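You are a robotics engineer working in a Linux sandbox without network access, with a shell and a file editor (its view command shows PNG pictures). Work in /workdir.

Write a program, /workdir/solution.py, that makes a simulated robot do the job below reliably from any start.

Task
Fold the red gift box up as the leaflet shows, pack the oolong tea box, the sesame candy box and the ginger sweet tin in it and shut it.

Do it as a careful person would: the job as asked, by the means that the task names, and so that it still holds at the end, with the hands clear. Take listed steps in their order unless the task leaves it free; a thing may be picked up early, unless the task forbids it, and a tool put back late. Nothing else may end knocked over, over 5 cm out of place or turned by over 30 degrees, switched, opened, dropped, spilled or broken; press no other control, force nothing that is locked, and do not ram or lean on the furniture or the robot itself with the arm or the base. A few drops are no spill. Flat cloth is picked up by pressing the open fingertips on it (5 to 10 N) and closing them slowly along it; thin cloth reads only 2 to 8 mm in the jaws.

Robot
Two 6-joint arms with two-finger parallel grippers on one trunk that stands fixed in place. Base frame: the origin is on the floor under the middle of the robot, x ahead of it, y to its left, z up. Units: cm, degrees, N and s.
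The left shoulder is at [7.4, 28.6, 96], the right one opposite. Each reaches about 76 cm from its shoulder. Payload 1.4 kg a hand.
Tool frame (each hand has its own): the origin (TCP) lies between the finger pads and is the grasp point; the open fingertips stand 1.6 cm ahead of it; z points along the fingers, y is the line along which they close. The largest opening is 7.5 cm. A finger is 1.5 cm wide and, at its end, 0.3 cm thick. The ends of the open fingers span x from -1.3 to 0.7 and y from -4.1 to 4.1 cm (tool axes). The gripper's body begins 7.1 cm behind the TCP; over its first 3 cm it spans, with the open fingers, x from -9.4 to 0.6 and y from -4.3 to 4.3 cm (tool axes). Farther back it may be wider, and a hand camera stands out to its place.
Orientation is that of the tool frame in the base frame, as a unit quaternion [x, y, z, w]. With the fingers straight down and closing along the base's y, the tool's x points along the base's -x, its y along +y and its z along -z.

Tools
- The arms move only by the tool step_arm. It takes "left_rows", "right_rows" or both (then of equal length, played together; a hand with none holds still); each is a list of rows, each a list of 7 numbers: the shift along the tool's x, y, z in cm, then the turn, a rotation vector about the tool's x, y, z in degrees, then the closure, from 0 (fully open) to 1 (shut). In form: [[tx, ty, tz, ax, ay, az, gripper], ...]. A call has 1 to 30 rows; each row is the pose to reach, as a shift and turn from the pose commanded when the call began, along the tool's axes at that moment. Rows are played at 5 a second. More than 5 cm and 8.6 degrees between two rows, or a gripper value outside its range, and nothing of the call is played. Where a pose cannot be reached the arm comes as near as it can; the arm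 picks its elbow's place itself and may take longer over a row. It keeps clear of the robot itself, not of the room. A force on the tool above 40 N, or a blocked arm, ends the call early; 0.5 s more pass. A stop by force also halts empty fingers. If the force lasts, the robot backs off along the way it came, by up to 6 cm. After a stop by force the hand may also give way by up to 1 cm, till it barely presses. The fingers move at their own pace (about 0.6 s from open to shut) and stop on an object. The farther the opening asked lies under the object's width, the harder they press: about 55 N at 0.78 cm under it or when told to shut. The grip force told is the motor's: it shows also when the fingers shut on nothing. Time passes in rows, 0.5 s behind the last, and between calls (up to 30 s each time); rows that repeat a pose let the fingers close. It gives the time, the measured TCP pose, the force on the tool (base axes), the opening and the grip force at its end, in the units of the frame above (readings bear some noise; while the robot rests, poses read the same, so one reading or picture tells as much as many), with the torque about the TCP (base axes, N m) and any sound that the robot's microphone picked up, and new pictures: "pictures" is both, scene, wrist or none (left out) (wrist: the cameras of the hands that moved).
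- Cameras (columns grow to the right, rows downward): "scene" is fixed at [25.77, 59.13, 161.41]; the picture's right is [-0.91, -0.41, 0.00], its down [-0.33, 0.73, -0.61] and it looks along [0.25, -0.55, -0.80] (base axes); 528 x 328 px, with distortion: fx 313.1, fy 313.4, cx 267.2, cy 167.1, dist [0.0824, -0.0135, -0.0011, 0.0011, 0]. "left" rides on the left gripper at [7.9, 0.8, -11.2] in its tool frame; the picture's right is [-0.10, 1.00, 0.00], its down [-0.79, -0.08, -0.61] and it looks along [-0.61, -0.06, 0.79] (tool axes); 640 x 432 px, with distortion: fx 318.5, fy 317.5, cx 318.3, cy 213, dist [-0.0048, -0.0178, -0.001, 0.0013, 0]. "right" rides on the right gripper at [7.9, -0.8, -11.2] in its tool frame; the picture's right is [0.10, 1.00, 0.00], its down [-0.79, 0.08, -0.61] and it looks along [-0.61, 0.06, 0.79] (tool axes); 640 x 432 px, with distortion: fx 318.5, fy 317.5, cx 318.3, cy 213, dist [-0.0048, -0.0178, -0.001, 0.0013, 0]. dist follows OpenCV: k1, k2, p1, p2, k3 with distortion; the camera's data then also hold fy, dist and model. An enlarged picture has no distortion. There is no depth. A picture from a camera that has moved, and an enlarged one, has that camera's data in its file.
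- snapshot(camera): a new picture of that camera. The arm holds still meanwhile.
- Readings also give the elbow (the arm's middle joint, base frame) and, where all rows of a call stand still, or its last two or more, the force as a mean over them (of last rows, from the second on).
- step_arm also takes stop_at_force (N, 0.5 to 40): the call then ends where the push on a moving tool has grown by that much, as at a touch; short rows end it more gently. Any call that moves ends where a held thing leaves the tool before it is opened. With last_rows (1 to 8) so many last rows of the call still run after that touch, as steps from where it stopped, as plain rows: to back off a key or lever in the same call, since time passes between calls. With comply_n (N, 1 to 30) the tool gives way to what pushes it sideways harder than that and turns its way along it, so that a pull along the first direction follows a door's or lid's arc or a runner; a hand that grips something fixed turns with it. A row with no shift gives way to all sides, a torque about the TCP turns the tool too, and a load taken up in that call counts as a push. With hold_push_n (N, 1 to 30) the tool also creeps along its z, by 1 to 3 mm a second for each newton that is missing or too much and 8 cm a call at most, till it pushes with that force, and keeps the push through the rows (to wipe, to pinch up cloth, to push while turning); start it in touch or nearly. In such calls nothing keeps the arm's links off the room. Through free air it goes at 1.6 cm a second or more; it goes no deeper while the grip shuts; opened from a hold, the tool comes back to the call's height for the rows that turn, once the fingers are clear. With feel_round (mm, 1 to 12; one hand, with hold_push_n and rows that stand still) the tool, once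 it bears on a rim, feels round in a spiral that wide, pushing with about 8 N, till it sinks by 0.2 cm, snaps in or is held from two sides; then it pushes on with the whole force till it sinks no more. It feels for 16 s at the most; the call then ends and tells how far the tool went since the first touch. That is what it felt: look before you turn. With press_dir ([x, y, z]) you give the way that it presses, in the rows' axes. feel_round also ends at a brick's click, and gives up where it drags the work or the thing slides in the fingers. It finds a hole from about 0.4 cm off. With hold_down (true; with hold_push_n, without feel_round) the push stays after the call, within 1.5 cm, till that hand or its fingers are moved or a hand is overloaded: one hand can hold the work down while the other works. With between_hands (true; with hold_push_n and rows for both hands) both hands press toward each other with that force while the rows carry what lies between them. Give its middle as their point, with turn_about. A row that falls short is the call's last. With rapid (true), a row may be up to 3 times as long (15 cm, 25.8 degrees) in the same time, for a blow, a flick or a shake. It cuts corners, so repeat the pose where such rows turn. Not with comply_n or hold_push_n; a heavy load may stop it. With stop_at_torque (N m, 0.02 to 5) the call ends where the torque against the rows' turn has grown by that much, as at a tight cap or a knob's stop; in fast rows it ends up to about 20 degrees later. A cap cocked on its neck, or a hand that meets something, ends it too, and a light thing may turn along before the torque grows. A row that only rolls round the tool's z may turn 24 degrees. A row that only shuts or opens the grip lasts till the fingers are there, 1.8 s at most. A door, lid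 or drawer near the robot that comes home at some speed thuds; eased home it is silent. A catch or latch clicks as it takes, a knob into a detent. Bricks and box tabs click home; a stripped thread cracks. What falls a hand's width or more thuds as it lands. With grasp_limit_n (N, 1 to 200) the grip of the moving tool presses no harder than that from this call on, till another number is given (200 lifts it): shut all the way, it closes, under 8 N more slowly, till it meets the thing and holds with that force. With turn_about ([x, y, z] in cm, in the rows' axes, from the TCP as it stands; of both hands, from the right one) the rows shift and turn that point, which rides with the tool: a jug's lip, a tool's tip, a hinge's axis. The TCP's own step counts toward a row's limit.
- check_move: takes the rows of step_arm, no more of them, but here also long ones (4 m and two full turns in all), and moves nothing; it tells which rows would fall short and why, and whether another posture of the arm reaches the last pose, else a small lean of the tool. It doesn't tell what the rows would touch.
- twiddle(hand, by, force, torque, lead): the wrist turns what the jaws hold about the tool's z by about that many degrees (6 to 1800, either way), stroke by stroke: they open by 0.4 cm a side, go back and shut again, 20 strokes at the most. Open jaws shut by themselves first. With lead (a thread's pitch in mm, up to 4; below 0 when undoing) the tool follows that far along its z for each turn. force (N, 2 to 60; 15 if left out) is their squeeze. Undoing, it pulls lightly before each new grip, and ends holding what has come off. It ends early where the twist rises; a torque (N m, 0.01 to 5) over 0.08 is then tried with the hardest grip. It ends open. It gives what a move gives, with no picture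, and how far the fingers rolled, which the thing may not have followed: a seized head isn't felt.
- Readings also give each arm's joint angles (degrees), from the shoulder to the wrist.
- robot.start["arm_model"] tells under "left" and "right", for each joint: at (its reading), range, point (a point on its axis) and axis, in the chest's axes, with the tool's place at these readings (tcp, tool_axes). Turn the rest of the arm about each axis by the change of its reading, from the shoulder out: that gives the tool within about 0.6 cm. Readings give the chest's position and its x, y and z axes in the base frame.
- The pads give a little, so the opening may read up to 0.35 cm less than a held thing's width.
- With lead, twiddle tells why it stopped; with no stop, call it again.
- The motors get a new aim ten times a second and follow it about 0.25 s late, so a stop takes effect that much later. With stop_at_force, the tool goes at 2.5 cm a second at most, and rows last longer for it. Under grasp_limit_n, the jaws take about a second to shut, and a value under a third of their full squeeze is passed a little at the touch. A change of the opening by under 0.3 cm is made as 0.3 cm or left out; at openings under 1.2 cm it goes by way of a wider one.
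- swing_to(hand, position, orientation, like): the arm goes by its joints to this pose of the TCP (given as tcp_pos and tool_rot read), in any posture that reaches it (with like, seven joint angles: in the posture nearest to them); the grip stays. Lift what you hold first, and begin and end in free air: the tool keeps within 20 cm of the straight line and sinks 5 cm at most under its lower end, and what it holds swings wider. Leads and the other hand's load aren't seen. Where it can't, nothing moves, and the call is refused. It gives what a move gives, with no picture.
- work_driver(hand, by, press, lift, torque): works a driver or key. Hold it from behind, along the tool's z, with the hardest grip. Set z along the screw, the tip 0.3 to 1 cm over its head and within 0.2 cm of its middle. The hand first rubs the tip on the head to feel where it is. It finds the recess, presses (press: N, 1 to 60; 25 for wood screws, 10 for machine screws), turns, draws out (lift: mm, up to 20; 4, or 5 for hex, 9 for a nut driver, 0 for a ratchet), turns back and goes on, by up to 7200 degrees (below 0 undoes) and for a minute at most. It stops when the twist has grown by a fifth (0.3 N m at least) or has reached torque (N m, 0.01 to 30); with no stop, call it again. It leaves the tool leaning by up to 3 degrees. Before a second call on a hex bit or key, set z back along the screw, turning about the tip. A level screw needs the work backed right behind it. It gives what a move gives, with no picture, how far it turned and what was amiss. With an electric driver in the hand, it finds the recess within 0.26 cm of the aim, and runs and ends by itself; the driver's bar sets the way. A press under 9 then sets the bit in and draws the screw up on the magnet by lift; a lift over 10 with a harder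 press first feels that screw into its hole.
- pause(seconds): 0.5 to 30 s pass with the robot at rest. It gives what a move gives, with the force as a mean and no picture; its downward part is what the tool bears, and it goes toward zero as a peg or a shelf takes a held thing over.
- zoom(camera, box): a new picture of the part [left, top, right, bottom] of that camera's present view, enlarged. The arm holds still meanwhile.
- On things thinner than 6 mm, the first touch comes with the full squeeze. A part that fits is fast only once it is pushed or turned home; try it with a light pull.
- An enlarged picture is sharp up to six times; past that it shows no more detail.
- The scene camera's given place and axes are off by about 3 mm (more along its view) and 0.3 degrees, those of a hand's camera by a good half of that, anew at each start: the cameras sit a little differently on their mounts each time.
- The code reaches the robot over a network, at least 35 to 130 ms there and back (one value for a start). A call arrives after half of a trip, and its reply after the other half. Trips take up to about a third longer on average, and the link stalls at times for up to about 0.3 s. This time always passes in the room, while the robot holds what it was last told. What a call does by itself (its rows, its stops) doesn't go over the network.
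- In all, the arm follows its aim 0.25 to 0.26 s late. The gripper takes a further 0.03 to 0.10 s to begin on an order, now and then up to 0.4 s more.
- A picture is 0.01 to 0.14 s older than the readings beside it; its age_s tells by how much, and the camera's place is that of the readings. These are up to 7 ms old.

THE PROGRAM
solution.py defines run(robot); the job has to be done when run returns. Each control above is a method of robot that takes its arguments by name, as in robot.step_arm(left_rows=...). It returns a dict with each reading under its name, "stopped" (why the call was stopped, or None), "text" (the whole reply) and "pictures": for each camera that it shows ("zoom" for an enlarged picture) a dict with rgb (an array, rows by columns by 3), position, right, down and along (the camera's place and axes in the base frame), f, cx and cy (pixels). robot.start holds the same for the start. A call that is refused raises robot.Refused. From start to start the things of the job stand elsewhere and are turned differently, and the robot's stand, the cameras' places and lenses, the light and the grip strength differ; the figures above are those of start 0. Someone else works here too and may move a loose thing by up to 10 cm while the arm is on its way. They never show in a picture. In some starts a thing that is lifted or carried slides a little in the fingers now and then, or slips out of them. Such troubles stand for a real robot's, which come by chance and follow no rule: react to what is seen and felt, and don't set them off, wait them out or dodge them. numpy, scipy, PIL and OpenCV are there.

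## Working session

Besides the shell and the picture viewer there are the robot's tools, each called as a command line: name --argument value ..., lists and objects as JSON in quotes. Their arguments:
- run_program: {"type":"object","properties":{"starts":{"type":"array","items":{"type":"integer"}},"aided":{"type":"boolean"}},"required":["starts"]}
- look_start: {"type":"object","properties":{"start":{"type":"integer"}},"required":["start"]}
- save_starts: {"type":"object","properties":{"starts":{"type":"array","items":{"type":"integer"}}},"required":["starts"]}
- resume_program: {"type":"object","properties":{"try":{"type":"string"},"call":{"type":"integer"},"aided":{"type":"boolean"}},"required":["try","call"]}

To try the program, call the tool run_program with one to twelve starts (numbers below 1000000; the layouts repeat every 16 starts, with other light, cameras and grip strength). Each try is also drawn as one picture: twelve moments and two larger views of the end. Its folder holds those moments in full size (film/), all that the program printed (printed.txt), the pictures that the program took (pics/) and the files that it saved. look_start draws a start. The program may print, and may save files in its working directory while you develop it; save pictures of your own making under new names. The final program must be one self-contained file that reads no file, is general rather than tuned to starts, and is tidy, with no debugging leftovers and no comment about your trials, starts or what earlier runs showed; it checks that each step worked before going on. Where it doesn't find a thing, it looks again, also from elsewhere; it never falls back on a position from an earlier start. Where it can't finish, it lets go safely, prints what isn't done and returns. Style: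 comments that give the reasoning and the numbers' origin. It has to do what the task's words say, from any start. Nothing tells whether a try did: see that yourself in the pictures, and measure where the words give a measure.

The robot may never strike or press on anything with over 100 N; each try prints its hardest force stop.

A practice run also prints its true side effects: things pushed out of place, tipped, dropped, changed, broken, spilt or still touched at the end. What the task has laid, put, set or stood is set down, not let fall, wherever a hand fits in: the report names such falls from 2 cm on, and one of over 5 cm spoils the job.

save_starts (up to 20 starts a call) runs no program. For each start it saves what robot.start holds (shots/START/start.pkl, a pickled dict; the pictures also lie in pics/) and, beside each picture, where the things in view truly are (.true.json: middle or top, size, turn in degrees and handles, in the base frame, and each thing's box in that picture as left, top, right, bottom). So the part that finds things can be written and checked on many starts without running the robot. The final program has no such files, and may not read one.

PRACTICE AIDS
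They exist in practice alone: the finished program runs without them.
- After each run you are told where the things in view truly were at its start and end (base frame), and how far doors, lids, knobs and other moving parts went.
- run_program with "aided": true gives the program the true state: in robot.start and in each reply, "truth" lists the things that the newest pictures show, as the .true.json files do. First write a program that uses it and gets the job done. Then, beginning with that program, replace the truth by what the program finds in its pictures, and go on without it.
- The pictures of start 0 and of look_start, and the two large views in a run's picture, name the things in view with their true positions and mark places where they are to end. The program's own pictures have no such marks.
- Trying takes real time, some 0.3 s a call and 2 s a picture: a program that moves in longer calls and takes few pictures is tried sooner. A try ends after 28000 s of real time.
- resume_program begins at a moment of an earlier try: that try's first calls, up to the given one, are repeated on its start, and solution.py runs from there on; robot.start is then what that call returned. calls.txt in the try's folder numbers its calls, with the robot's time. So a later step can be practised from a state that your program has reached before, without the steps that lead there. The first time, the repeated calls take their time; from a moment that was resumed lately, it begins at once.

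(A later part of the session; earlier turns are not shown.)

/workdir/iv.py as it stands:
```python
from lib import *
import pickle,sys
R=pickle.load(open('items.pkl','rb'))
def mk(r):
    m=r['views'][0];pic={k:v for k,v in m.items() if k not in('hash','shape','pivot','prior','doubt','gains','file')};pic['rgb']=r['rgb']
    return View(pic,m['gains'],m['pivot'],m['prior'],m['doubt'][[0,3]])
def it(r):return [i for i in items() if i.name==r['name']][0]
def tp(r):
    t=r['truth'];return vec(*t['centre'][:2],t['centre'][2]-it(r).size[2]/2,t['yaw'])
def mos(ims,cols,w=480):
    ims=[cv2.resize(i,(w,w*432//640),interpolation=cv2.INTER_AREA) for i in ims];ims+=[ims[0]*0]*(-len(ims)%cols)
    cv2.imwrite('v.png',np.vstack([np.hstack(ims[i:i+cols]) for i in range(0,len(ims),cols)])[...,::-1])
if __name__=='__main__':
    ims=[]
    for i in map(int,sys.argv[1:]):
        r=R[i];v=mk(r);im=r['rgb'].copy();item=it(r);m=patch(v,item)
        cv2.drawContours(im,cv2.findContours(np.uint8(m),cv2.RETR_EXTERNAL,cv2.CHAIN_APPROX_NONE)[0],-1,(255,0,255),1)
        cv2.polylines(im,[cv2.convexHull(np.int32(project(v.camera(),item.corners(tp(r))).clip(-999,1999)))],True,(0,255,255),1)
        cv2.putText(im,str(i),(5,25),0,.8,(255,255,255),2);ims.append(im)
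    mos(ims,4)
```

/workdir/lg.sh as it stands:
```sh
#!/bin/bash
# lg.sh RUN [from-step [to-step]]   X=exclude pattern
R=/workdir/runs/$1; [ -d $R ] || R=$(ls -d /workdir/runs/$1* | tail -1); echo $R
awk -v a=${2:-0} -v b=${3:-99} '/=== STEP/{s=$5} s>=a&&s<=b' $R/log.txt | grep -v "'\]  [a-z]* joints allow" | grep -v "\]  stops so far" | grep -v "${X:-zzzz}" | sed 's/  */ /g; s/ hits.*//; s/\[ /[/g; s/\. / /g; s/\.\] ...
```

```bash
cd /workdir; N=70 W=200 ./lg.sh 085_start64 11 11; N=40 W=200 ./lg.sh 085_start70 9 9
```

```text
/workdir/runs/085_start64
696  === STEP 11 pack ginger sweet tin real 2321
700  go find_item:2305 r tip [39.8 15.3 22 ] goal [39.5 15.8 22.2] F [2.1 -2.6 -2.5] w 7.49 g 0
703  go pick:2324 r tip [36.5 25.2 8.8] goal [35.5 25.1 9 ] F [0.5 0.2 0.9] w 6.61 g 0
704  item shift:2319 ginger True [41 -40.9 71 0 ] moved [-1 -4.9 -3.4 0 ] ([41.9, -35.1, 75.3], 125.0, 0)
706  go pick:2324 r tip [47.3 27.2 4.9] goal [47.2 27.7 5.9] F [-1 -0.2 -0.4] w 6.61 g 0
707  item shift:2319 ginger False [41 -40.9 71 0 ] moved [0 0 0 0] ([41.9, -35.1, 75.3], 125.0, 0)
712  go pick:2324 r tip [-14.9 -8.5 6.8] goal [-16.1 -9.9 7.7] F [1.9 -0.1 1 ] w 6.61 g 0
713  item shift:2319 ginger False [63 62 74.2 0 ] moved [0 0 0 0] ([41.9, -35.1, 75.3], 125.0, 0)
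717  go pick:2324 r tip [35.4 24.8 8.8] goal [34.6 24.5 9 ] F [-1.4 0.9 0.2] w 6.61 g 0
718  item shift:2319 ginger True [40.9 -41.9 70.4 0 ] moved [-1.1 -6.9 -4 0 ] ([41.9, -35.1, 75.3], 125.0, 0)
720  go pick:2324 r tip [48.3 27.6 4.3] goal [48.1 28.3 5.2] F [-0.9 0.8 -0.4] w 6.61 g 0
721  item shift:2319 ginger False [40.9 -41.9 70.4 0 ] moved [0 0 0 0] ([41.9, -35.1, 75.3], 125.0, 0)
726  go pick:2324 r tip [-15 -8.8 7.1] goal [-16.1 -10.3 8 ] F [4.9 0 -0.1] w 6.61 g 0
727  item shift:2319 ginger False [56 51 74.2 0 ] moved [0 0 0 0] ([41.9, -35.1, 75.3], 125.0, 0)
731  go pick:2324 r tip [35.6 24.7 8.8] goal [34.6 24.5 9 ] F [-2.4 1.2 0.1] w 6.61 g 0
732  item shift:2319 ginger True [41 -41.7 70.8 0 ] moved [-1 -6.7 -3.6 0 ] ([41.9, -35.1, 75.3], 125.0, 0)
734  go pick:2324 r tip [48 27.6 4.7] goal [47.9 28.2 5.7] F [-0.8 2.3 -0.6] w 6.61 g 0
735  item shift:2319 ginger False [41 -41.7 70.8 0 ] moved [0 0 0 0] ([41.9, -35.1, 75.3], 125.0, 0)
740  go pick:2324 r tip [-15 -9.5 6.7] goal [-16 -11 7.8] F [7.6 0.9 0.2] w 6.61 g 0
741  item shift:2319 ginger False [60 60 74.2 0 ] moved [0 0 0 0] ([41.9, -35.1, 75.3], 125.0, 0)
745  go pick:2324 r tip [35.5 24.7 8.8] goal [34.6 24.5 9 ] F [-1.6 0.4 -0.4] w 6.61 g 0
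746  item shift:2319 ginger True [40.8 -41.3 71.1 0 ] moved [-1.2 -6.3 -3.3 0 ] ([41.9, -35.1, 75.3], 125.0, 0)
748  go pick:2324 r tip [47.8 27.2 4.9] goal [47.6 27.8 6 ] F [-0.7 0 -0.3] w 6.61 g 0
749  item shift:2319 ginger False [40.8 -41.3 71.1 0 ] moved [0 0 0 0] ([41.9, -35.1, 75.3], 125.0, 0)
749  FAILED Stuck('the ginger sweet tin cannot be brought into the box')
750  go hands_off:2441 r tip [47.8 27.2 4.9] goal [48 27.1 5.4] F [-0.5 -0.7 0.5] w 6.61 g 0
751  go hands_off:2441 r tip [47.8 27.2 4.9] goal [48 27.1 5.4] F [-1 0.8 0.2] w 7.49 g 0
752  go hands_off:2441 r tip [50.6 25.6 12.1] goal [50.9 25.7 13 ] F [-1.1 -0.7 -2.5] w 7.49 g 0
753  go hands_off:2442 l tip [-17.3 -21.4 20.2] goal [-17.5 -22.1 20.3] F [0.1 -0.2 -0.5] w 3.38 g 0
754  go hands_off:2442 r tip [40 15.5 19.8] goal [39.5 15.8 20.2] F [-0.5 1.1 -0.2] w 7.49 g 0
754  === END real 2600
/workdir/runs/085_start70
767  === STEP 9 pack oolong tea box real 2636
771  go pick:2324 r tip [59.1 13.4 9.1] goal [58.4 13.5 8.1] F [0.7 2.3 0.2] w 6.70 g 0
772  item shift:2319 oolong False [23 -45 74.2 0 ] moved [0 0 0 0] ([58.6, -10.9, 75.5], 132.0, 0)
775  go pick:2324 r tip [59.6 12.5 8.8] goal [58.9 12.7 8.1] F [0.1 1.4 -0.5] w 6.70 g 0
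776  item shift:2319 oolong False [22 -45 74.2 0 ] moved [0 0 0 0] ([58.6, -10.9, 75.5], 132.0, 0)
779  go pick:2324 r tip [60.2 11.8 8.7] goal [59.4 11.9 8.1] F [-0.4 1 -0.2] w 6.70 g 0
780  item shift:2319 oolong False [21 -45 74.2 0 ] moved [0 0 0 0] ([58.6, -10.9, 75.5], 132.0, 0)
783  go pick:2324 r tip [56.8 17.8 9.1] goal [56 17.8 7.8] F [0.6 2.9 0.6] w 6.70 g 0
784  item shift:2319 oolong False [28 -45 74.2 0 ] moved [0 0 0 0] ([58.6, -10.9, 75.5], 132.0, 0)
788  go pick:2324 r tip [59.3 13.4 9.2] goal [58.4 13.5 8.1] F [-0.7 -0.2 1 ] w 6.70 g 0
789  item shift:2319 oolong False [23 -45 74.2 0 ] moved [0 0 0 0] ([58.6, -10.9, 75.5], 132.0, 0)
792  go pick:2324 r tip [60.3 11.8 8.9] goal [59.4 11.9 8.1] F [0.1 2.1 -0.3] w 6.70 g 0
793  item shift:2319 oolong False [21 -45 74.2 0 ] moved [0 0 0 0] ([58.6, -10.9, 75.5], 132.0, 0)
797  ! pick:2324 ['r'] right hand out of reach, approached as far as the arm can: row 6 (row 6: the arm can't take that pose from this posture; short by 0.6 cm and 1.0 degrees)
798  ! pick:2324 ['r'] right hand out of reach, approached as far as the arm can: row 5 (row 5: joint 4 at its end (1 is at the shoulder); short by 1.8 cm and 9.0 degrees)
799  go pick:2324 r tip [57.4 17.7 9.9] goal [56.7 16.8 7.8] F [-0 1.6 0.8] w 6.70 g 0
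800  item shift:2319 oolong False [27 -45 74.2 0 ] moved [0 0 0 0] ([58.6, -10.9, 75.5], 132.0, 0)
800  FAILED Stuck('the oolong tea box cannot be brought into the box')
801  go hands_off:2441 r tip [57.5 18.9 11.2] goal [57.5 17.5 10.3] F [-0.6 -0.8 -1 ] w 6.70 g 0
802  go hands_off:2441 r tip [57.4 19 11.3] goal [57.5 17.5 10.3] F [-0.3 0.3 0 ] w 7.50 g 0
803  go hands_off:2441 r tip [58.7 16.8 19 ] goal [58.6 15.4 18.4] F [-0.8 -1 -2.9] w 7.50 g 0
804  go hands_off:2442 l tip [-18 -19.7 20.4] goal [-16.9 -19.1 20.5] F [0.3 -0.3 0.6] w 3.41 g 0
805  go hands_off:2442 r tip [40 17.1 21.4] goal [40.4 15.9 20.1] F [1 -1.2 -0.5] w 7.50 g 0
805  === END real 2723
```

```bash
cd /workdir; cat s4_bot.py
```

```text
# ------------------------------------------------------------------------------------ the robot

class Offsets:
    """An arm's true joint angles less the read ones, from what its camera has seen.

    About 2 degrees of them are fixed, 0.6 change with the posture and 0.4 with the moment's load
    and play; the scene camera's error adds a fixed 0.5 cm. A Gaussian process sorts these out, so
    that the latest picture counts where it was taken and all the others further off.
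    """

    def __init__(self, arm):
        self.arm, self.seen = arm, []

    def shared(self, q):
        """How much of the error at each sighting is found again at joint angles q (square degrees)."""
        return np.array([2 ** 2 + .6 ** 2 * np.exp(-np.linalg.norm(q - there) / 100) for there, _ in self.seen])

    def add(self, q, error):
        self.seen = self.seen[-39:] + [(q, error)]
        count, J = len(self.seen), np.array([self.arm.jacobian(there) for there, _ in self.seen])
        joints = np.array([self.shared(there) for there, _ in self.seen]) + .4 ** 2 * np.eye(count)
        K = np.einsum('ab,aij,bkj->aibk', joints, J, J) + np.diag([.5 ** 2] * 3 + [0] * 3)[:, None]
        K = K.reshape(6 * count, -1) + np.diag(np.tile([.07 ** 2] * 3 + [.2 ** 2] * 3, count))
        weights = np.linalg.solve(K, np.concatenate([error for _, error in self.seen])).reshape(-1, 6)
        self.pulls, self.shift = np.einsum('aij,ai->aj', J, weights), .5 ** 2 * weights[:, :3].sum(0)

    def at(self, q):
        if not self.seen:
            return np.zeros(6)
        shares, J = self.shared(q), self.arm.jacobian(q)
        shares[-1] += .4 ** 2 * np.exp(-np.linalg.norm(q - self.seen[-1][0]) / 40)
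        return shares @ self.pulls + J.T @ np.linalg.solve(J @ J.T + .002 * np.eye(6), (*self.shift, 0, 0, 0))


class Bot:
    """The robot, and what is known about the things in front of it."""

    def __init__(self, robot):
        self.robot, self.now = robot, robot.start
        chest = np.array(self.now['chest position'])
        self.arm = {h: Arm(self.now['arm_model'][h], chest, h) for h in END}
        self.command = {h: self.reading(h) for h in END}
        self.closure = {h: closure_for(self.width(h)) for h in END}
        self.offsets = {h: Offsets(self.arm[h]) for h in END}
        self.trim = {h: np.zeros(6) for h in END}       # added to the command to cancel a lag
        self.goal = {}                                  # each hand's latest goal
        self.load = {h: [] for h in END}                # tool-frame spheres of what a hand carries
        self.scene = self.now['pictures']['scene']
        self.gains = {}                                 # each camera's white balance
        self.box = self.tray = self.edge = self.grip = None

    # ---- readings

    def joints(self, hand):
        return np.array(self.now[hand + '_joint angles'])[Arm.JOINTS]

    def width(self, hand):
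        return float(self.now[hand + '_width'])

    def reading(self, hand):
        return np.array(self.now[hand + '_tcp_pos']), Rotation.from_quat(self.now[hand + '_tool_rot']).as_matrix()

    def error(self, hand):
        """Shift and turn that take the tool from where it is read to where it is."""
        q = self.joints(hand)
        return self.arm[hand].jacobian(q) @ self.offsets[hand].at(q)

    def pose(self, hand):
        (p, R), error = self.reading(hand), self.error(hand)
        return p + error[:3], from_vector(error[3:]) @ R

    def tip(self, hand, point=TIP):
        """Where a point of the tool is in the box frame."""
        p, R = self.pose(hand)
        return self.box.R.T @ (p + R @ point - self.box.origin)

    def angle(self, *hinges):
        return sum(self.box.angles[name] for name in hinges)

    # ---- moves

    def at(self, place, R, closure=None, point=TIP, force=None):
        """The goal that puts a point of the tool at `place`; all is given in the box frame."""
        B = self.box.R
        return Goal(self.box.origin + B @ (np.array(place, float) - R @ point), B @ R, closure,
                    None if force is None else B @ np.array(force, float))

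    def aim(self, hand, goal):
        """The pose to command. The joints are springs, so a force is a matter of aiming beyond."""
        if goal.raw:
            return goal.p, goal.R
        arm = self.arm[hand]
        q, miss = arm.inverse(goal.p, goal.R, self.joints(hand), 12)
        if miss > .1:
            q = arm.solve(goal.p, goal.R)[0]
        p1, R1, points, axes = arm.chain(q)
        q = q - self.offsets[hand].at(q - self.offsets[hand].at(q)) + self.trim[hand]
        if goal.force is not None:
            q = q + np.degrees(np.cross(axes, p1 + R1 @ goal.on - points) @ goal.force / 100 / STIFFNESS)
        p2, R2 = arm.pose(q)
        return goal.p + p2 - p1, R2 @ R1.T @ goal.R

    def rows(self, hand, goals, speed, turn):
        """Poses through the goals, at most `speed` cm and `turn` degrees apart, all within reach."""
        arm, q, closure = self.arm[hand], self.joints(hand), self.closure[hand]
        rows, last = [], self.command[hand]
        for goal in goals:
            self.goal[hand] = goal
            closure = closure if goal.closure is None else goal.closure
            target = self.aim(hand, goal)
            for p, R in between(last, target, steps(last, target, speed, turn)):
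                q, miss = arm.inverse(p, R, q)
                if miss > .1:
                    p, R = arm.pose(np.clip(q, arm.low + 1, arm.high - 1))
                rows.append((p, R, closure))
            last = target
        return rows

    def play(self, rows, **options):
        """Send up to 30 of the rows; gives how many of them were played."""
        call, source, last = {h: [] for h in rows}, [], dict(self.command)
        for i, row in enumerate(zip(*rows.values())):
            count = max(steps(last[h], r, 4.9, 8.5) for h, r in zip(rows, row))
            if i and len(source) + count > 30:
                break
            source += [i] * count
            for h, (p, R, closure) in zip(rows, row):
                p0, R0 = self.command[h]
                call[h] += [[*map(float, R0.T @ (p1 - p0)), *map(float, to_vector(R0.T @ R1)), float(closure)]
                            for p1, R1 in between(last[h], (p, R), count)]
                last[h] = p, R
        self.now = self.robot.step_arm(**{h + '_rows': call[h] for h in rows}, **options)
        done = source[-1] + 1
        if self.now['stopped']:
            # Any stop makes the measured poses the commanded ones, for both hands.
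            row = re.search(r'row (\d+)', self.now['stopped'])
            done = source[min(int(row.group(1)), len(source)) - 1] + 1 if row else done
            last = {h: self.reading(h) for h in END}
        elif 'out of reach' in self.now['text']:
            last.update({h: self.reading(h) for h in rows})
        self.command = last
        self.closure.update({h: rows[h][done - 1][2] for h in rows})
        return done

    def go(self, goals, speed=3., turn=8., **options):
        """Move one or both hands through their lists of goals; gives the replies' text."""
        rows = {h: self.rows(h, goals[h], speed, turn) for h in goals}
        count = max(map(len, rows.values()))
        rows = {h: r + r[-1:] * (count - len(r)) for h, r in rows.items()}
        text = ''
        while count:
            done = self.play(rows, **options)
            rows, count = {h: r[done:] for h, r in rows.items()}, count - done
            text, stop = text + self.now['text'], self.now['stopped']
            if not stop:
                continue
            for h in END.keys() - rows.keys():      # the stop has ended the other hand's push
                if h in self.goal and self.goal[h].force is not None:
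                    self.play({h: self.rows(h, [self.goal[h]], 1.5, 8)})
            if 'left the tool' not in stop:
                raise Bumped(text)
            if any(self.load[h] for h in rows):
                raise Dropped(text)
        return text

    def move(self, hand, *goals, **options):
        return self.go({hand: goals}, **options)

    def track(self, hand, *goals, free=None, **options):
        """Go from goal to goal and trim away what lag is left, but for that along `free`.

        The wrist gives up to 0.65 cm for each newton, so a pushing tip would leave its path.
        """
        weight, limit = vec(1, 1, 1, .35, .35, .35), vec(2.5, 2.5, 2.5, 9, 9, 5)
        for goal in goals:
            self.move(hand, goal, **options)
            p, R = self.pose(hand)
            lag = np.r_[goal.p - p, to_vector(goal.R @ R.T)]
            if free is not None:
                n = goal.force / np.linalg.norm(goal.force) if free is True else self.box.R @ free
                lag[:3] -= n * (n @ (goal.p + goal.R @ TIP - p - R @ TIP))
            J = weight[:, None] * self.arm[hand].jacobian(self.joints(hand))
            step = J.T @ np.linalg.solve(J @ J.T + .002 * np.eye(6), weight * lag)
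            self.trim[hand] = np.clip(self.trim[hand] + .7 * step, -limit, limit)

    def relax(self, hand):
        self.trim[hand] = np.zeros(6)

    def wait(self, seconds):
        self.now = self.robot.pause(seconds=seconds)

    def room(self, hand, q, closure, frames, other):
        """The least gap between an arm at joint angles q and everything else."""
        S = self.arm[hand].spheres(q, closure, self.load[hand])
        gaps = [panel_gap(frames, S), sphere_gap(S, other) - .5, trunk_gap(S) + 1.5,
                (S[:, 2] - S[:, 3]).min() - TABLE - .3, q[2] / 6 - 1.5]
        return min(gaps if self.tray is None else gaps + [tray_gap(self.tray, S)])

    def ends(self, hand, goal):
        """Joint angles of the present command and of the command for the goal."""
        self.relax(hand)
        arm = self.arm[hand]
        start = arm.inverse(*self.command[hand], self.joints(hand))[0]
        return start, np.clip(arm.solve(*self.aim(hand, goal))[0], arm.low + 1, arm.high - 1)

    def route(self, hand, postures, closure):
        """Raw goals along straight lines in joint space."""
        return [Goal(*self.arm[hand].pose(q), closure, raw=True) for q in sweep(postures)]

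    def travel(self, hand, goal, wanted=2.5):
        """Go to a goal through free air, on a way that keeps `wanted` cm off everything known."""
        arm, mate = self.arm[hand], OTHER[hand]
        closure = self.closure[hand] if goal.closure is None else goal.closure
        frames = self.box.frames() if self.box else {}
        commanded = self.arm[mate].inverse(*self.command[mate], self.joints(mate))[0]
        other = np.vstack([self.arm[mate].spheres(q, self.closure[mate]) for q in (self.joints(mate), commanded)])
        start, end = self.ends(hand, goal)
        offset = (self.offsets[hand].at(start) + self.offsets[hand].at(end)) / 2

        def room(q):
            return self.room(hand, q + offset, closure, frames, other)

        def shortfall(vias, give_up):
            # Close to a tight start or end no more room can be asked than there is.
            postures, worst = sweep([start, *vias, end]), 0
            for q in postures[::5] + postures:
                need = min([wanted] + [gap - .3 + .2 * np.linalg.norm(arm.pose(q)[0] - p) for p, gap in tight])
                worst = max(worst, need - room(q))
                if worst > give_up:
                    break
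            return worst

        def raised(q, up, back):
            p, R = arm.pose(q)
            return np.clip(arm.inverse(p + (0, 0, up) - back * R[:, 2], R, q, 8)[0], arm.low + 5, arm.high - 5)

        tight = [(arm.pose(q)[0], room(q)) for q in (start, end)]
        plain = [[]] + [[raised(q, up, back) for q in (start, end)]
                        for up, back in ((5, 0), (0, 5), (12, 0), (8, 6), (22, 0), (32, 0))]
        dice, least, best = np.random.default_rng(0), 99, []
        for i in range(250):
            if i < len(plain):
                vias = plain[i]
            else:
                vias = [np.clip(q + dice.normal(size=6) * dice.choice([4, 10, 20]), arm.low + 5, arm.high - 5)
                        for q in (best if i % 2 and best else plain[1 + i // 2 % 6])]
            lack = shortfall(vias, least)
            if lack < least:
                least, best = lack, vias
            if least <= 0:
                break
        self.move(hand, *self.route(hand, [start, *best, end], goal.closure))
        self.goal[hand] = goal

    def park(self, *hands):
        """Wait above the table's near corners, the camera looking down at the work."""
        for hand in hands:
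            self.travel(hand, Goal((32, 38 if hand == 'left' else -30, 96), DOWN))

    def back_off(self, hand, by=7):
        """Take the push off, let go of the card, and draw the hand back along its fingers."""
        self.relax(hand)
        p, R = self.pose(hand)
        self.move(hand, Goal(p - .5 * R[:, 2], R), speed=1.5)
        if self.width(hand) > .08 and not self.load[hand]:
            wide = closure_for(3 if self.width(hand) < .6 else JAWS)
            self.move(hand, *[Goal(p - .5 * R[:, 2], R, min(wide, self.closure[hand]))] * 4, grasp_limit_n=40)
        self.move(hand, Goal(p - by * R[:, 2] + (0, 0, 2), R), speed=1.5)

    # ---- pictures

    def view(self, camera):
        picture = self.robot.snapshot(camera=camera)['pictures'][camera]
        if camera not in self.gains:
            self.gains[camera] = white_balance(picture)
        if camera == 'scene':
            return View(picture, self.gains[camera])
        return View(picture, self.gains[camera], self.reading(camera)[0], self.error(camera), (.5, 1.5))

    def zoom(self, points, margin=4):
        """An enlarged picture from the scene camera that holds the points."""
        height, width = self.scene['rgb'].shape[:2]
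        u = project(self.scene, points)
        pad = margin * self.scene['f'] / np.linalg.norm(points.mean(0) - self.scene['position'])
        low, high = np.clip([u.min(0) - pad, u.max(0) + pad], 0, (width, height))
        low = np.minimum(low, (width - 40, height - 25))
        window = [int(x) for x in (*low, *np.maximum(high, low + (40, 25)))]
        return View(self.robot.zoom(camera='scene', box=window)['pictures']['zoom'], self.gains['scene'])

    def learn(self, hand, view):
        """Keep the error of a hand's pose that its picture has shown, if it has shown enough edges."""
        if view.hits > 30:
            self.offsets[hand].add(self.joints(hand), view.error.copy())

    def look(self, hand):
        """Find where the hand is from its picture of the box, which is taken to be as last seen."""
        view = self.view(hand)
        register(self.box, view)
        self.learn(hand, view)

    def see(self, *hands, guess=(), moved=1.):
        """Find the box anew with the scene camera and these hands' cameras.

        `guess` gives, for each hinge that has been turned, about what it should read and by how
        much that may be off; `moved` tells by how many cm the box may have slid. The hand that
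        holds the box looks into it too, but its offsets stay as they were when it took hold.
        """
        guess = dict(guess)
        holder = [self.grip.hand] if self.grip and guess and self.grip.hand not in hands else []
        for _ in range(2):      # a box that has been moved far may lie partly outside the zoom
            before = self.box.place.copy()
            self.box.angles.update({name: angle for name, (angle, _) in guess.items()})
            views = [self.zoom(self.box.corners())] + [self.view(h) for h in (*hands, *holder)]
            follow(self.box, views, {name: doubt for name, (_, doubt) in guess.items()}, moved)
            if np.abs((self.box.place - before) / (3, 3, 12)).max() < 1:
                break
        for hand, view in zip(hands, views[1:]):
            self.learn(hand, view)

    def approach(self, hand, goal, *hinges):
        """Travel to goal(), a place just off the box, and look, above all at these hinges; follow
        if the box has been moved."""
        for _ in range(3):
            self.travel(hand, goal())
            self.see(hand, guess={name: (self.angle(name), 6) for name in hinges})
            if np.linalg.norm(goal().p - self.goal[hand].p) < 2:
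                break

    # ---- where to work

    def best_place(self, usual, keys):
        """A place for the box near the usual one, on the table and clear of the tray, at which
        the key poses (hand, goal at the box's present place) are well within reach."""
        B, origin = self.box.R, self.box.origin
        keys = [(self.arm[h], B.T @ (p - origin), B.T @ R, g.closure or 0) for h, g in keys for p, R in [self.aim(h, g)]]

        def cost(place):
            box = Box(place, self.box.angles)
            corners = box.corners()
            gaps = [self.clearance(box), corners[:4, 0].min() - self.edge + 1]
            for arm, p, R, closure in keys:
                q, miss = arm.solve(box.origin + box.R @ p, box.R @ R)
                S = arm.spheres(q, closure)
                gaps += [arm.slack(q) / 5 - 2 * miss, trunk_gap(S) + .5, tray_gap(self.tray, S) + .5]
            return (np.maximum(2 - np.array(gaps), 0) ** 2).sum() + .01 * (((place - usual) / (1, 1, 1.5)) ** 2).sum()

        return descend(cost, usual, np.diag([1, 1, 3]), (4, 2, 1))

    def clearance(self, box):
        """Room between the card and the tray, or the leaflet's stand at the table's far side."""
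        points = border_points(box.frames())[0][::4]
        return min(tray_gap(self.tray, np.c_[points, np.zeros(len(points))]), self.edge + 55 - points[:, 0].max())


def steps(a, b, speed, turn):
    """Into how many rows the way from pose a to pose b has to be cut."""
    ratio = max(np.linalg.norm(b[0] - a[0]) / speed, np.linalg.norm(to_vector(a[1].T @ b[1])) / turn)
    return max(1, int(np.ceil(ratio)))


def between(a, b, count):
    turn = to_vector(a[1].T @ b[1])
    return [(a[0] + (b[0] - a[0]) * t, a[1] @ from_vector(turn * t)) for t in np.arange(1, count + 1) / count]


def sweep(postures):
    """Joint angles at most 4 degrees apart along the lines from each posture to the next."""
    return [q for a, b in zip(postures, postures[1:])
            for q in np.linspace(a, b, int(np.abs(b - a).max() / 4) + 2)[1:]]
```

```bash
cd /workdir; cat dev.py; cat iv2.py; cat items.py; cat pic.py
```

```text
# ================= practice appendix (MODE='truth'|'vision', RESUME=(run,step index), STOP=step index)
import pickle,sys,os,time,copy,traceback
MODE=globals().get('MODE','vision');RESUME=globals().get('RESUME');STOP=globals().get('STOP',99);FILM=globals().get('FILM',0)
np.set_printoptions(precision=1,suppress=True,linewidth=200)
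LOG=open('log.txt','w');REC=open('rec.pkl','wb');TRUTH={};LASTPIC=[0];CLOCK=[0,0]
def log(*a):print('%4d %6.1f'%(CLOCK[1],CLOCK[0]),*a,file=LOG,flush=True)
def short(k):return k.replace('left ','L').replace('right ','R').replace(' wall','').replace(' ','')
def where(skip=('<genexpr>','go','move','track','play','see','look','approach','travel','<lambda>','measure','park','call','back_off','wait','where','<listcomp>','<dictcomp>')):
    f=sys._getframe(1)
    while f.f_code.co_name in skip or f.f_code.co_name.startswith('d_'):f=f.f_back
    return f'{f.f_code.co_name}:{f.f_lineno}'
class Spy:
    def __init__(s,r):s.r=r;s.start=r.start;s.Refused=r.Refused;s.note(r.start)
    def note(s,r):
        CLOCK[0]=r.get('t',CLOCK[0])
        for t in r.get('truth') or []:TRUTH[t['name'].replace('red gift box ','')]=dict(t,t=CLOCK[0],n=CLOCK[1])
    def __getattr__(s,k):
        def call(**kw):
            try:r=getattr(s.r,k)(**kw)
            except s.Refused as e:log('REFUSED',where(),k,str(e)[:300]);raise
            CLOCK[1]+=1;s.note(r)
            extra=[l for l in r['text'].split('\n') if l.strip() and not re.match(r'(t:|left_|right_|chest|scene|left:|right:|zoom|truth|It is shown|pic|left joints allow|right joints allow|stops so far)',l)]
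            if k=='step_arm' and (r['stopped'] or extra):log('  !',where(),[h[0] for h in kw if 'rows' in h],r['stopped'] or '',' | '.join(extra)[:230])
            return r
        return call
def true_box(b):
    t=TRUTH['red gift box'];return Box([*t['centre'][:2],b.box.place[2]+wrap(t['yaw']-b.box.place[2])],{k:TRUTH[k]['now'] if k in TRUTH else b.box.angles[k] for k in HINGES})
def meta(v):return dict({k:x for k,x in v.picture.items() if k!='rgb'},hash=int(v.picture['rgb'].sum(dtype=np.int64)),shape=v.picture['rgb'].shape,pivot=v.pivot,prior=v.prior,doubt=v.doubt,gains=v.gains)
_vi=View.__init__
def d_vi(s,picture,gains,*a,**k):_vi(s,picture,gains,*a,**k);s.gains=gains
View.__init__=d_vi
_follow=follow;BOT=[None]
BIAS=[np.zeros(3)]
def follow(box,views,hinges,moved):
    try:d_follow(box,views,hinges,moved)
    except (Bumped,Stuck):raise
    except Exception:log('DEVBUG',traceback.format_exc()[-700:])
def d_follow(box,views,hinges,moved):
    b=BOT[0];prior=box.copy();w=where(skip=('follow','see','approach','measure','<lambda>'));T=None
    def old():return [k for k in HINGES if k not in TRUTH or TRUTH[k]['t']<CLOCK[0]-1.5]
    if TRUTH:
        if TRUTH['red gift box']['t']<CLOCK[0]-1.5 or any(k in hinges or abs(prior.angles[k])>3 and k not in LOCKED for k in old()):b.view('scene')
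        T=true_box(b)
    stale=old() if T else []
    pickle.dump(dict(kind='box',mode=MODE,n=CLOCK[1],where=w,prior=(prior.place,prior.angles),hinges=hinges,moved=moved,views=[meta(v) for v in views],truth=T and (T.place,T.angles),stale=stale,
                     tilt=T and TRUTH['red gift box'].get('tilt'),q={h:b.joints(h) for h in END},closure=dict(b.closure)),REC);REC.flush()
    if MODE=='truth':
        box.place=T.place;box.angles.update({k:T.angles[k] for k in HINGES if k not in stale})
        for v in views[1:]:register(box,v)
    else:_follow(box,views,hinges,moved)
    txt=' '.join('%s=%.0f%s'%(short(k),box.angles[k],'' if MODE=='truth' or not T else '(%s%.0f)'%('~'*(k in stale),T.angles[k]))+'~'*(k in stale and MODE=='truth') for k in HINGES
                 if k in hinges or T and abs(T.angles[k]-box.angles[k])>3.5 and k not in stale or abs(box.angles[k]-prior.angles[k])>3.5)
    log('see',w,box.place,('err %s'%(box.place-T.place-BIAS[0]) if MODE!='truth' else '')+(' tilt %s'%TRUTH['red gift box'].get('tilt'))*bool(TRUTH['red gift box'].get('tilt')) if T else '',txt,'hits',[v.hits for v in views])
    if MODE=='hybrid':
        e={k:box.angles[k]-T.angles[k] for k in HINGES if k not in stale}
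        for h in END:
            if h+' inner wall' in e:e[h+' inner wall']+=e.pop(h+' wall top',0)
        bad=[k for k in e if abs(e[k])>(12 if 'inner' in k or 'tuck' in k or 'top' in k else 8)];far=np.abs((box.place-T.place-BIAS[0])/(1.3,1.3,4)).max()>1
        if bad or far:
            log('MISS',w,'place'*bool(far),*['%s %.0f(%.0f)'%(short(k),box.angles[k],T.angles[k]) for k in bad])
            box.angles.update({k:T.angles[k] for k in HINGES if k not in stale})
            if far:box.place=T.place+BIAS[0]
            for v in views[1:]:v.error=v.prior.copy();register(box,v)
LOCKED=[k for k in HINGES if 'ear' in k or 'top' in k or 'inner' in k or 'outer' in k]
_fb=find_blank
def find_blank(b):
    ok=_fb(b);log('blank',ok,b.box and b.box.place,true_box(b).place if TRUTH and b.box else '','tray',b.tray,'edge',b.edge)
    if MODE=='truth':b.box.place=true_box(b).place
    elif TRUTH and ok:BIAS[0]=np.clip(b.box.place-true_box(b).place,-1,1)
    return ok
_fi=fit_item
def fit_item(item,view,**k):
    before=item.place.copy();ok=_fi(item,view,**k);t=TRUTH.get(item.name)
    pickle.dump(dict(kind='item',n=CLOCK[1],name=item.name,prior=before,views=[meta(view)],truth=t),REC);REC.flush()
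    log('item',where(skip=('fit_item',)),item.name[:6],ok,item.place,'moved',item.place-before,t and (t['centre'],t['yaw'],t.get('tilt')));return ok
_learn=Bot.learn
def d_learn(b,hand,view):
    _learn(b,hand,view);d=view.error-view.prior
    if view.hits<=30 or np.abs(d[:3]).max()>.7:log('  learn',where(),hand,'hits',view.hits,d)
Bot.learn=d_learn
_go=Bot.go
def d_go(b,goals,**kw):
    try:return _go(b,goals,**kw)
    finally:
        if b.box:
            log('    go',where(),*['%s tip %s goal %s F %s w %.2f g %.0f'%(h[0],b.tip(h),b.box.R.T@(b.goal[h].p+b.goal[h].R@TIP-b.box.origin),b.box.R.T@b.now[h+'_force'],b.width(h),b.now[h+'_gripper_force']) for h in goals if b.box])
            if TRUTH and FILM and where().split(':')[0] in FILM and CLOCK[0]>LASTPIC[0]+1.5:probe(b,list(goals))
Bot.go=d_go
def probe(b,hands):
    t0=CLOCK[0];b.view('scene');vs={h:b.view(h) for h in END};T=true_box(b);LASTPIC[0]=CLOCK[0];txt=''
    for h in hands:
        v=vs[h];register(T,v);p,R=b.reading(h);p=p+v.error[:3];R=T.R.T@from_vector(v.error[3:])@R
        txt+=' true tip %s z %s y %s n%d'%(T.R.T@(p-T.origin)+R@TIP,(R[:,2]*100).round(),(R[:,1]*100).round(),v.hits)
    log('      ',' '.join('%s=%.0f'%(short(k),x['now'])+'~'*(x['t']<t0) for k,x in TRUTH.items() if 'now' in x and (abs(x['now']-b.box.angles.get(k,0))>2 or WATCH and re.search(WATCH,k))),'tilt',TRUTH['red gift box'].get('tilt'),txt)
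WATCH=globals().get('WATCH')
_bp=Bot.best_place
def d_bp(b,*a):p=_bp(b,*a);log('place',where(),p);return p
Bot.best_place=d_bp
_co=carry_out;STEP=[0]
def carry_out(b,step,*a):
    i=STEP[0];STEP[0]+=1
    if RESUME and i<RESUME[1]:return
    if i>=STOP:raise Stuck('practice stop')
    g=b.grip and {k:(v if k!='box' else (v.place,v.angles)) for k,v in b.grip.__dict__.items() if k!='b'}
    st={k:v for k,v in b.__dict__.items() if k not in('robot','now','arm','box','grip','goal','offsets')};st['seen']={h:b.offsets[h].seen for h in END}
    pickle.dump((st,MODEL[0],b.box and (b.box.place,b.box.angles),g,{h:x.__dict__ for h,x in b.goal.items()},TRUTH,CLOCK),open(f'step{i}.pkl','wb'))
    log('=== STEP',i,step.__name__,*[getattr(x,'name',x) for x in a],'real %.0f'%(time.time()-T0))
    try:_co(b,step,*a)
    except Exception as e:log('FAILED',repr(e)[:200]);raise
_init=Bot.__init__;MODEL=[None];T0=time.time()
def d_init(b,robot):
    global RESUME
    BOT[0]=b
    if not RESUME:MODEL[0]={k:robot.start[k] for k in('arm_model','chest position')};return _init(b,robot)
    import glob
    t=robot.start.get('t') or robot.r.pause(seconds=.5)['t']-.6
    found=[(abs(pickle.load(open(f,'rb'))[-1][0]-t),f) for r in RESUME.split() for f in glob.glob(f'/workdir/runs/{r}*/step*.pkl')]
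    d,f=min(found,key=lambda x:(round(x[0],2),[-ord(c) for c in x[1]]));RESUME=(f,int(re.search(r'step(\d+)',f).group(1)));log('resume',f,'%.2f'%d)
    st,MODEL[0],box,g,goal,tr,ck=pickle.load(open(f,'rb'))
    robot.start={**robot.start,**MODEL[0],'pictures':{'scene':st['scene']}};now=dict(robot.start)
    if 'left_tcp_pos' not in now:robot.start.update(robot.r.pause(seconds=.5));robot.start['pictures']={'scene':st['scene']};ck[1]+=1
    _init(b,robot);b.__dict__.update(st);b.box=box and Box(*box);CLOCK[1]=ck[1]
    for h in END:
        for x in st['seen'][h]:b.offsets[h].add(*x)
    if TRUTH or MODE!='vision':
        for k,v in tr.items():TRUTH.setdefault(k,v)
    if box and 'red gift box' in tr:BIAS[0]=np.clip(b.box.place-true_box(b).place,-1.3,1.3)
    if g:b.grip=Grip.__new__(Grip);b.grip.__dict__.update(g,b=b,box=Box(*g['box']))
    for h,x in goal.items():b.goal[h]=Goal.__new__(Goal);b.goal[h].__dict__.update(x)
Bot.__init__=d_init
_run=run
def run(robot):
    try:_run(Spy(robot))
    except Exception:log(traceback.format_exc()[-900:]);raise
    log('=== END real %.0f'%(time.time()-T0))
from iv import *
np.set_printoptions(precision=1,suppress=True)
ims=[]
for i in map(int,sys.argv[1:]):
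    r=R[i];v=mk(r);im=r['rgb'].copy();item=it(r);item.place=r['prior'].copy();ok=fit_item(item,v)
    ex=cv2.fillConvexPoly(np.zeros(v.red.shape,np.uint8),cv2.convexHull(np.int32(project(v.camera(),item.corners(item.place)).clip(-999,1999))),1)
    m=patch(v,item,ex);d=item.place-tp(r);d[3]=wrap(d[3],180)
    print(i,r['name'][:2],ok,d,'%.2f'%((m&ex).sum()/max(1,(m|ex).sum())),end=' | ')
    cv2.drawContours(im,cv2.findContours(np.uint8(m),cv2.RETR_EXTERNAL,cv2.CHAIN_APPROX_NONE)[0],-1,(255,0,255),1)
    cv2.polylines(im,[cv2.convexHull(np.int32(project(v.camera(),item.corners(item.place)).clip(-999,1999)))],True,(0,255,255),1)
    cv2.putText(im,str(i),(5,25),0,.8,(255,255,255),2);ims.append(im[:300,100:544])
if len(ims)<=20:mos(ims,5,380)
import pickle,glob,sys,os,json,numpy as np,cv2
from PIL import Image
def recs(run):
    f=open(run+'/rec.pkl','rb');out=[]
    while 1:
        try:out.append(pickle.load(f))
        except EOFError:return out
_H={}
def pic(run,m,n):
    fs=sorted(glob.glob(run+'/pics/*.png'))
    for f in sorted(fs,key=lambda f:abs(int(os.path.basename(f).split('_')[0])-n)):
        if f not in _H:_H[f]=np.array(Image.open(f).convert('RGB'))
        a=_H[f]
        if a.shape==tuple(m['shape']) and int(a.sum(dtype=np.int64))==m['hash']:return a,f
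    return None,None
if __name__=='__main__':
    out=[]
    for run in sorted(glob.glob('runs/08[4-9]_*')+glob.glob('runs/09*')):
        if not os.path.exists(run+'/rec.pkl'):continue
        for r in recs(run):
            if r['kind']=='item':
                a,f=pic(run,r['views'][0],r['n']);r['rgb']=a;r['file']=f;r['run']=run;out.append(r)
        _H.clear()
    pickle.dump(out,open('items.pkl','wb'));print(len(out),[ (i,r['run'][-2:],r['name'][:2],r['n']) for i,r in enumerate(out)])
"""pic.py RUN cols width t0:t1[:cam] ... | n numbers: pictures of the records with those call numbers"""
import sys,pickle,glob,os,numpy as np,cv2
def run_dir(r):return sorted(glob.glob(f'/workdir/runs/{r}*'))[-1] if not os.path.isdir(f'/workdir/runs/{r}') else f'/workdir/runs/{r}'
def records(r):
    d=run_dir(r);f=open(d+'/rec.pkl','rb');R=[]
    while f.peek(1):R.append(pickle.load(f))
    if not os.path.exists(d+'/hash.pkl'):pickle.dump({int(cv2.imread(p).sum(dtype=np.int64)):p for p in glob.glob(d+'/pics/*.png')},open(d+'/hash.pkl','wb'))
    H=pickle.load(open(d+'/hash.pkl','rb'))
    for x in R:
        x['run']=os.path.basename(d)
        for v in x['views']:v['file']=H.get(v['hash'])
    return R
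def mosaic(ims,cols,w):
    h=int(w*.66);W=np.zeros((h*((len(ims)+cols-1)//cols),w*cols,3),np.uint8)
    for i,(t,im) in enumerate(ims):
        k=min(w/im.shape[1],h/im.shape[0]);im=cv2.resize(im,None,fx=k,fy=k,interpolation=cv2.INTER_AREA if k<1 else cv2.INTER_CUBIC)[:h,:w].copy();cv2.putText(im,t,(3,13),0,.45,(255,255,0),1)
        W[h*(i//cols):h*(i//cols)+im.shape[0],w*(i%cols):w*(i%cols)+im.shape[1]]=im
    cv2.imwrite('/workdir/v.png',W)
if __name__=='__main__':
    ims=[]
    for a in sys.argv[3:]:
        if not a[0].isdigit() or '_' in a:R=records(a);continue
        n,_,k=a.partition('.');x=min(R,key=lambda x:abs(x['n']-int(n)))
        ims+=[(f"{x['run'][4:]} {x['n']}",cv2.imread(v['file'])) for i,v in enumerate(x['views']) if k=='' or i==int(k)]
    mosaic(ims,int(sys.argv[1]),int(sys.argv[2]))
```

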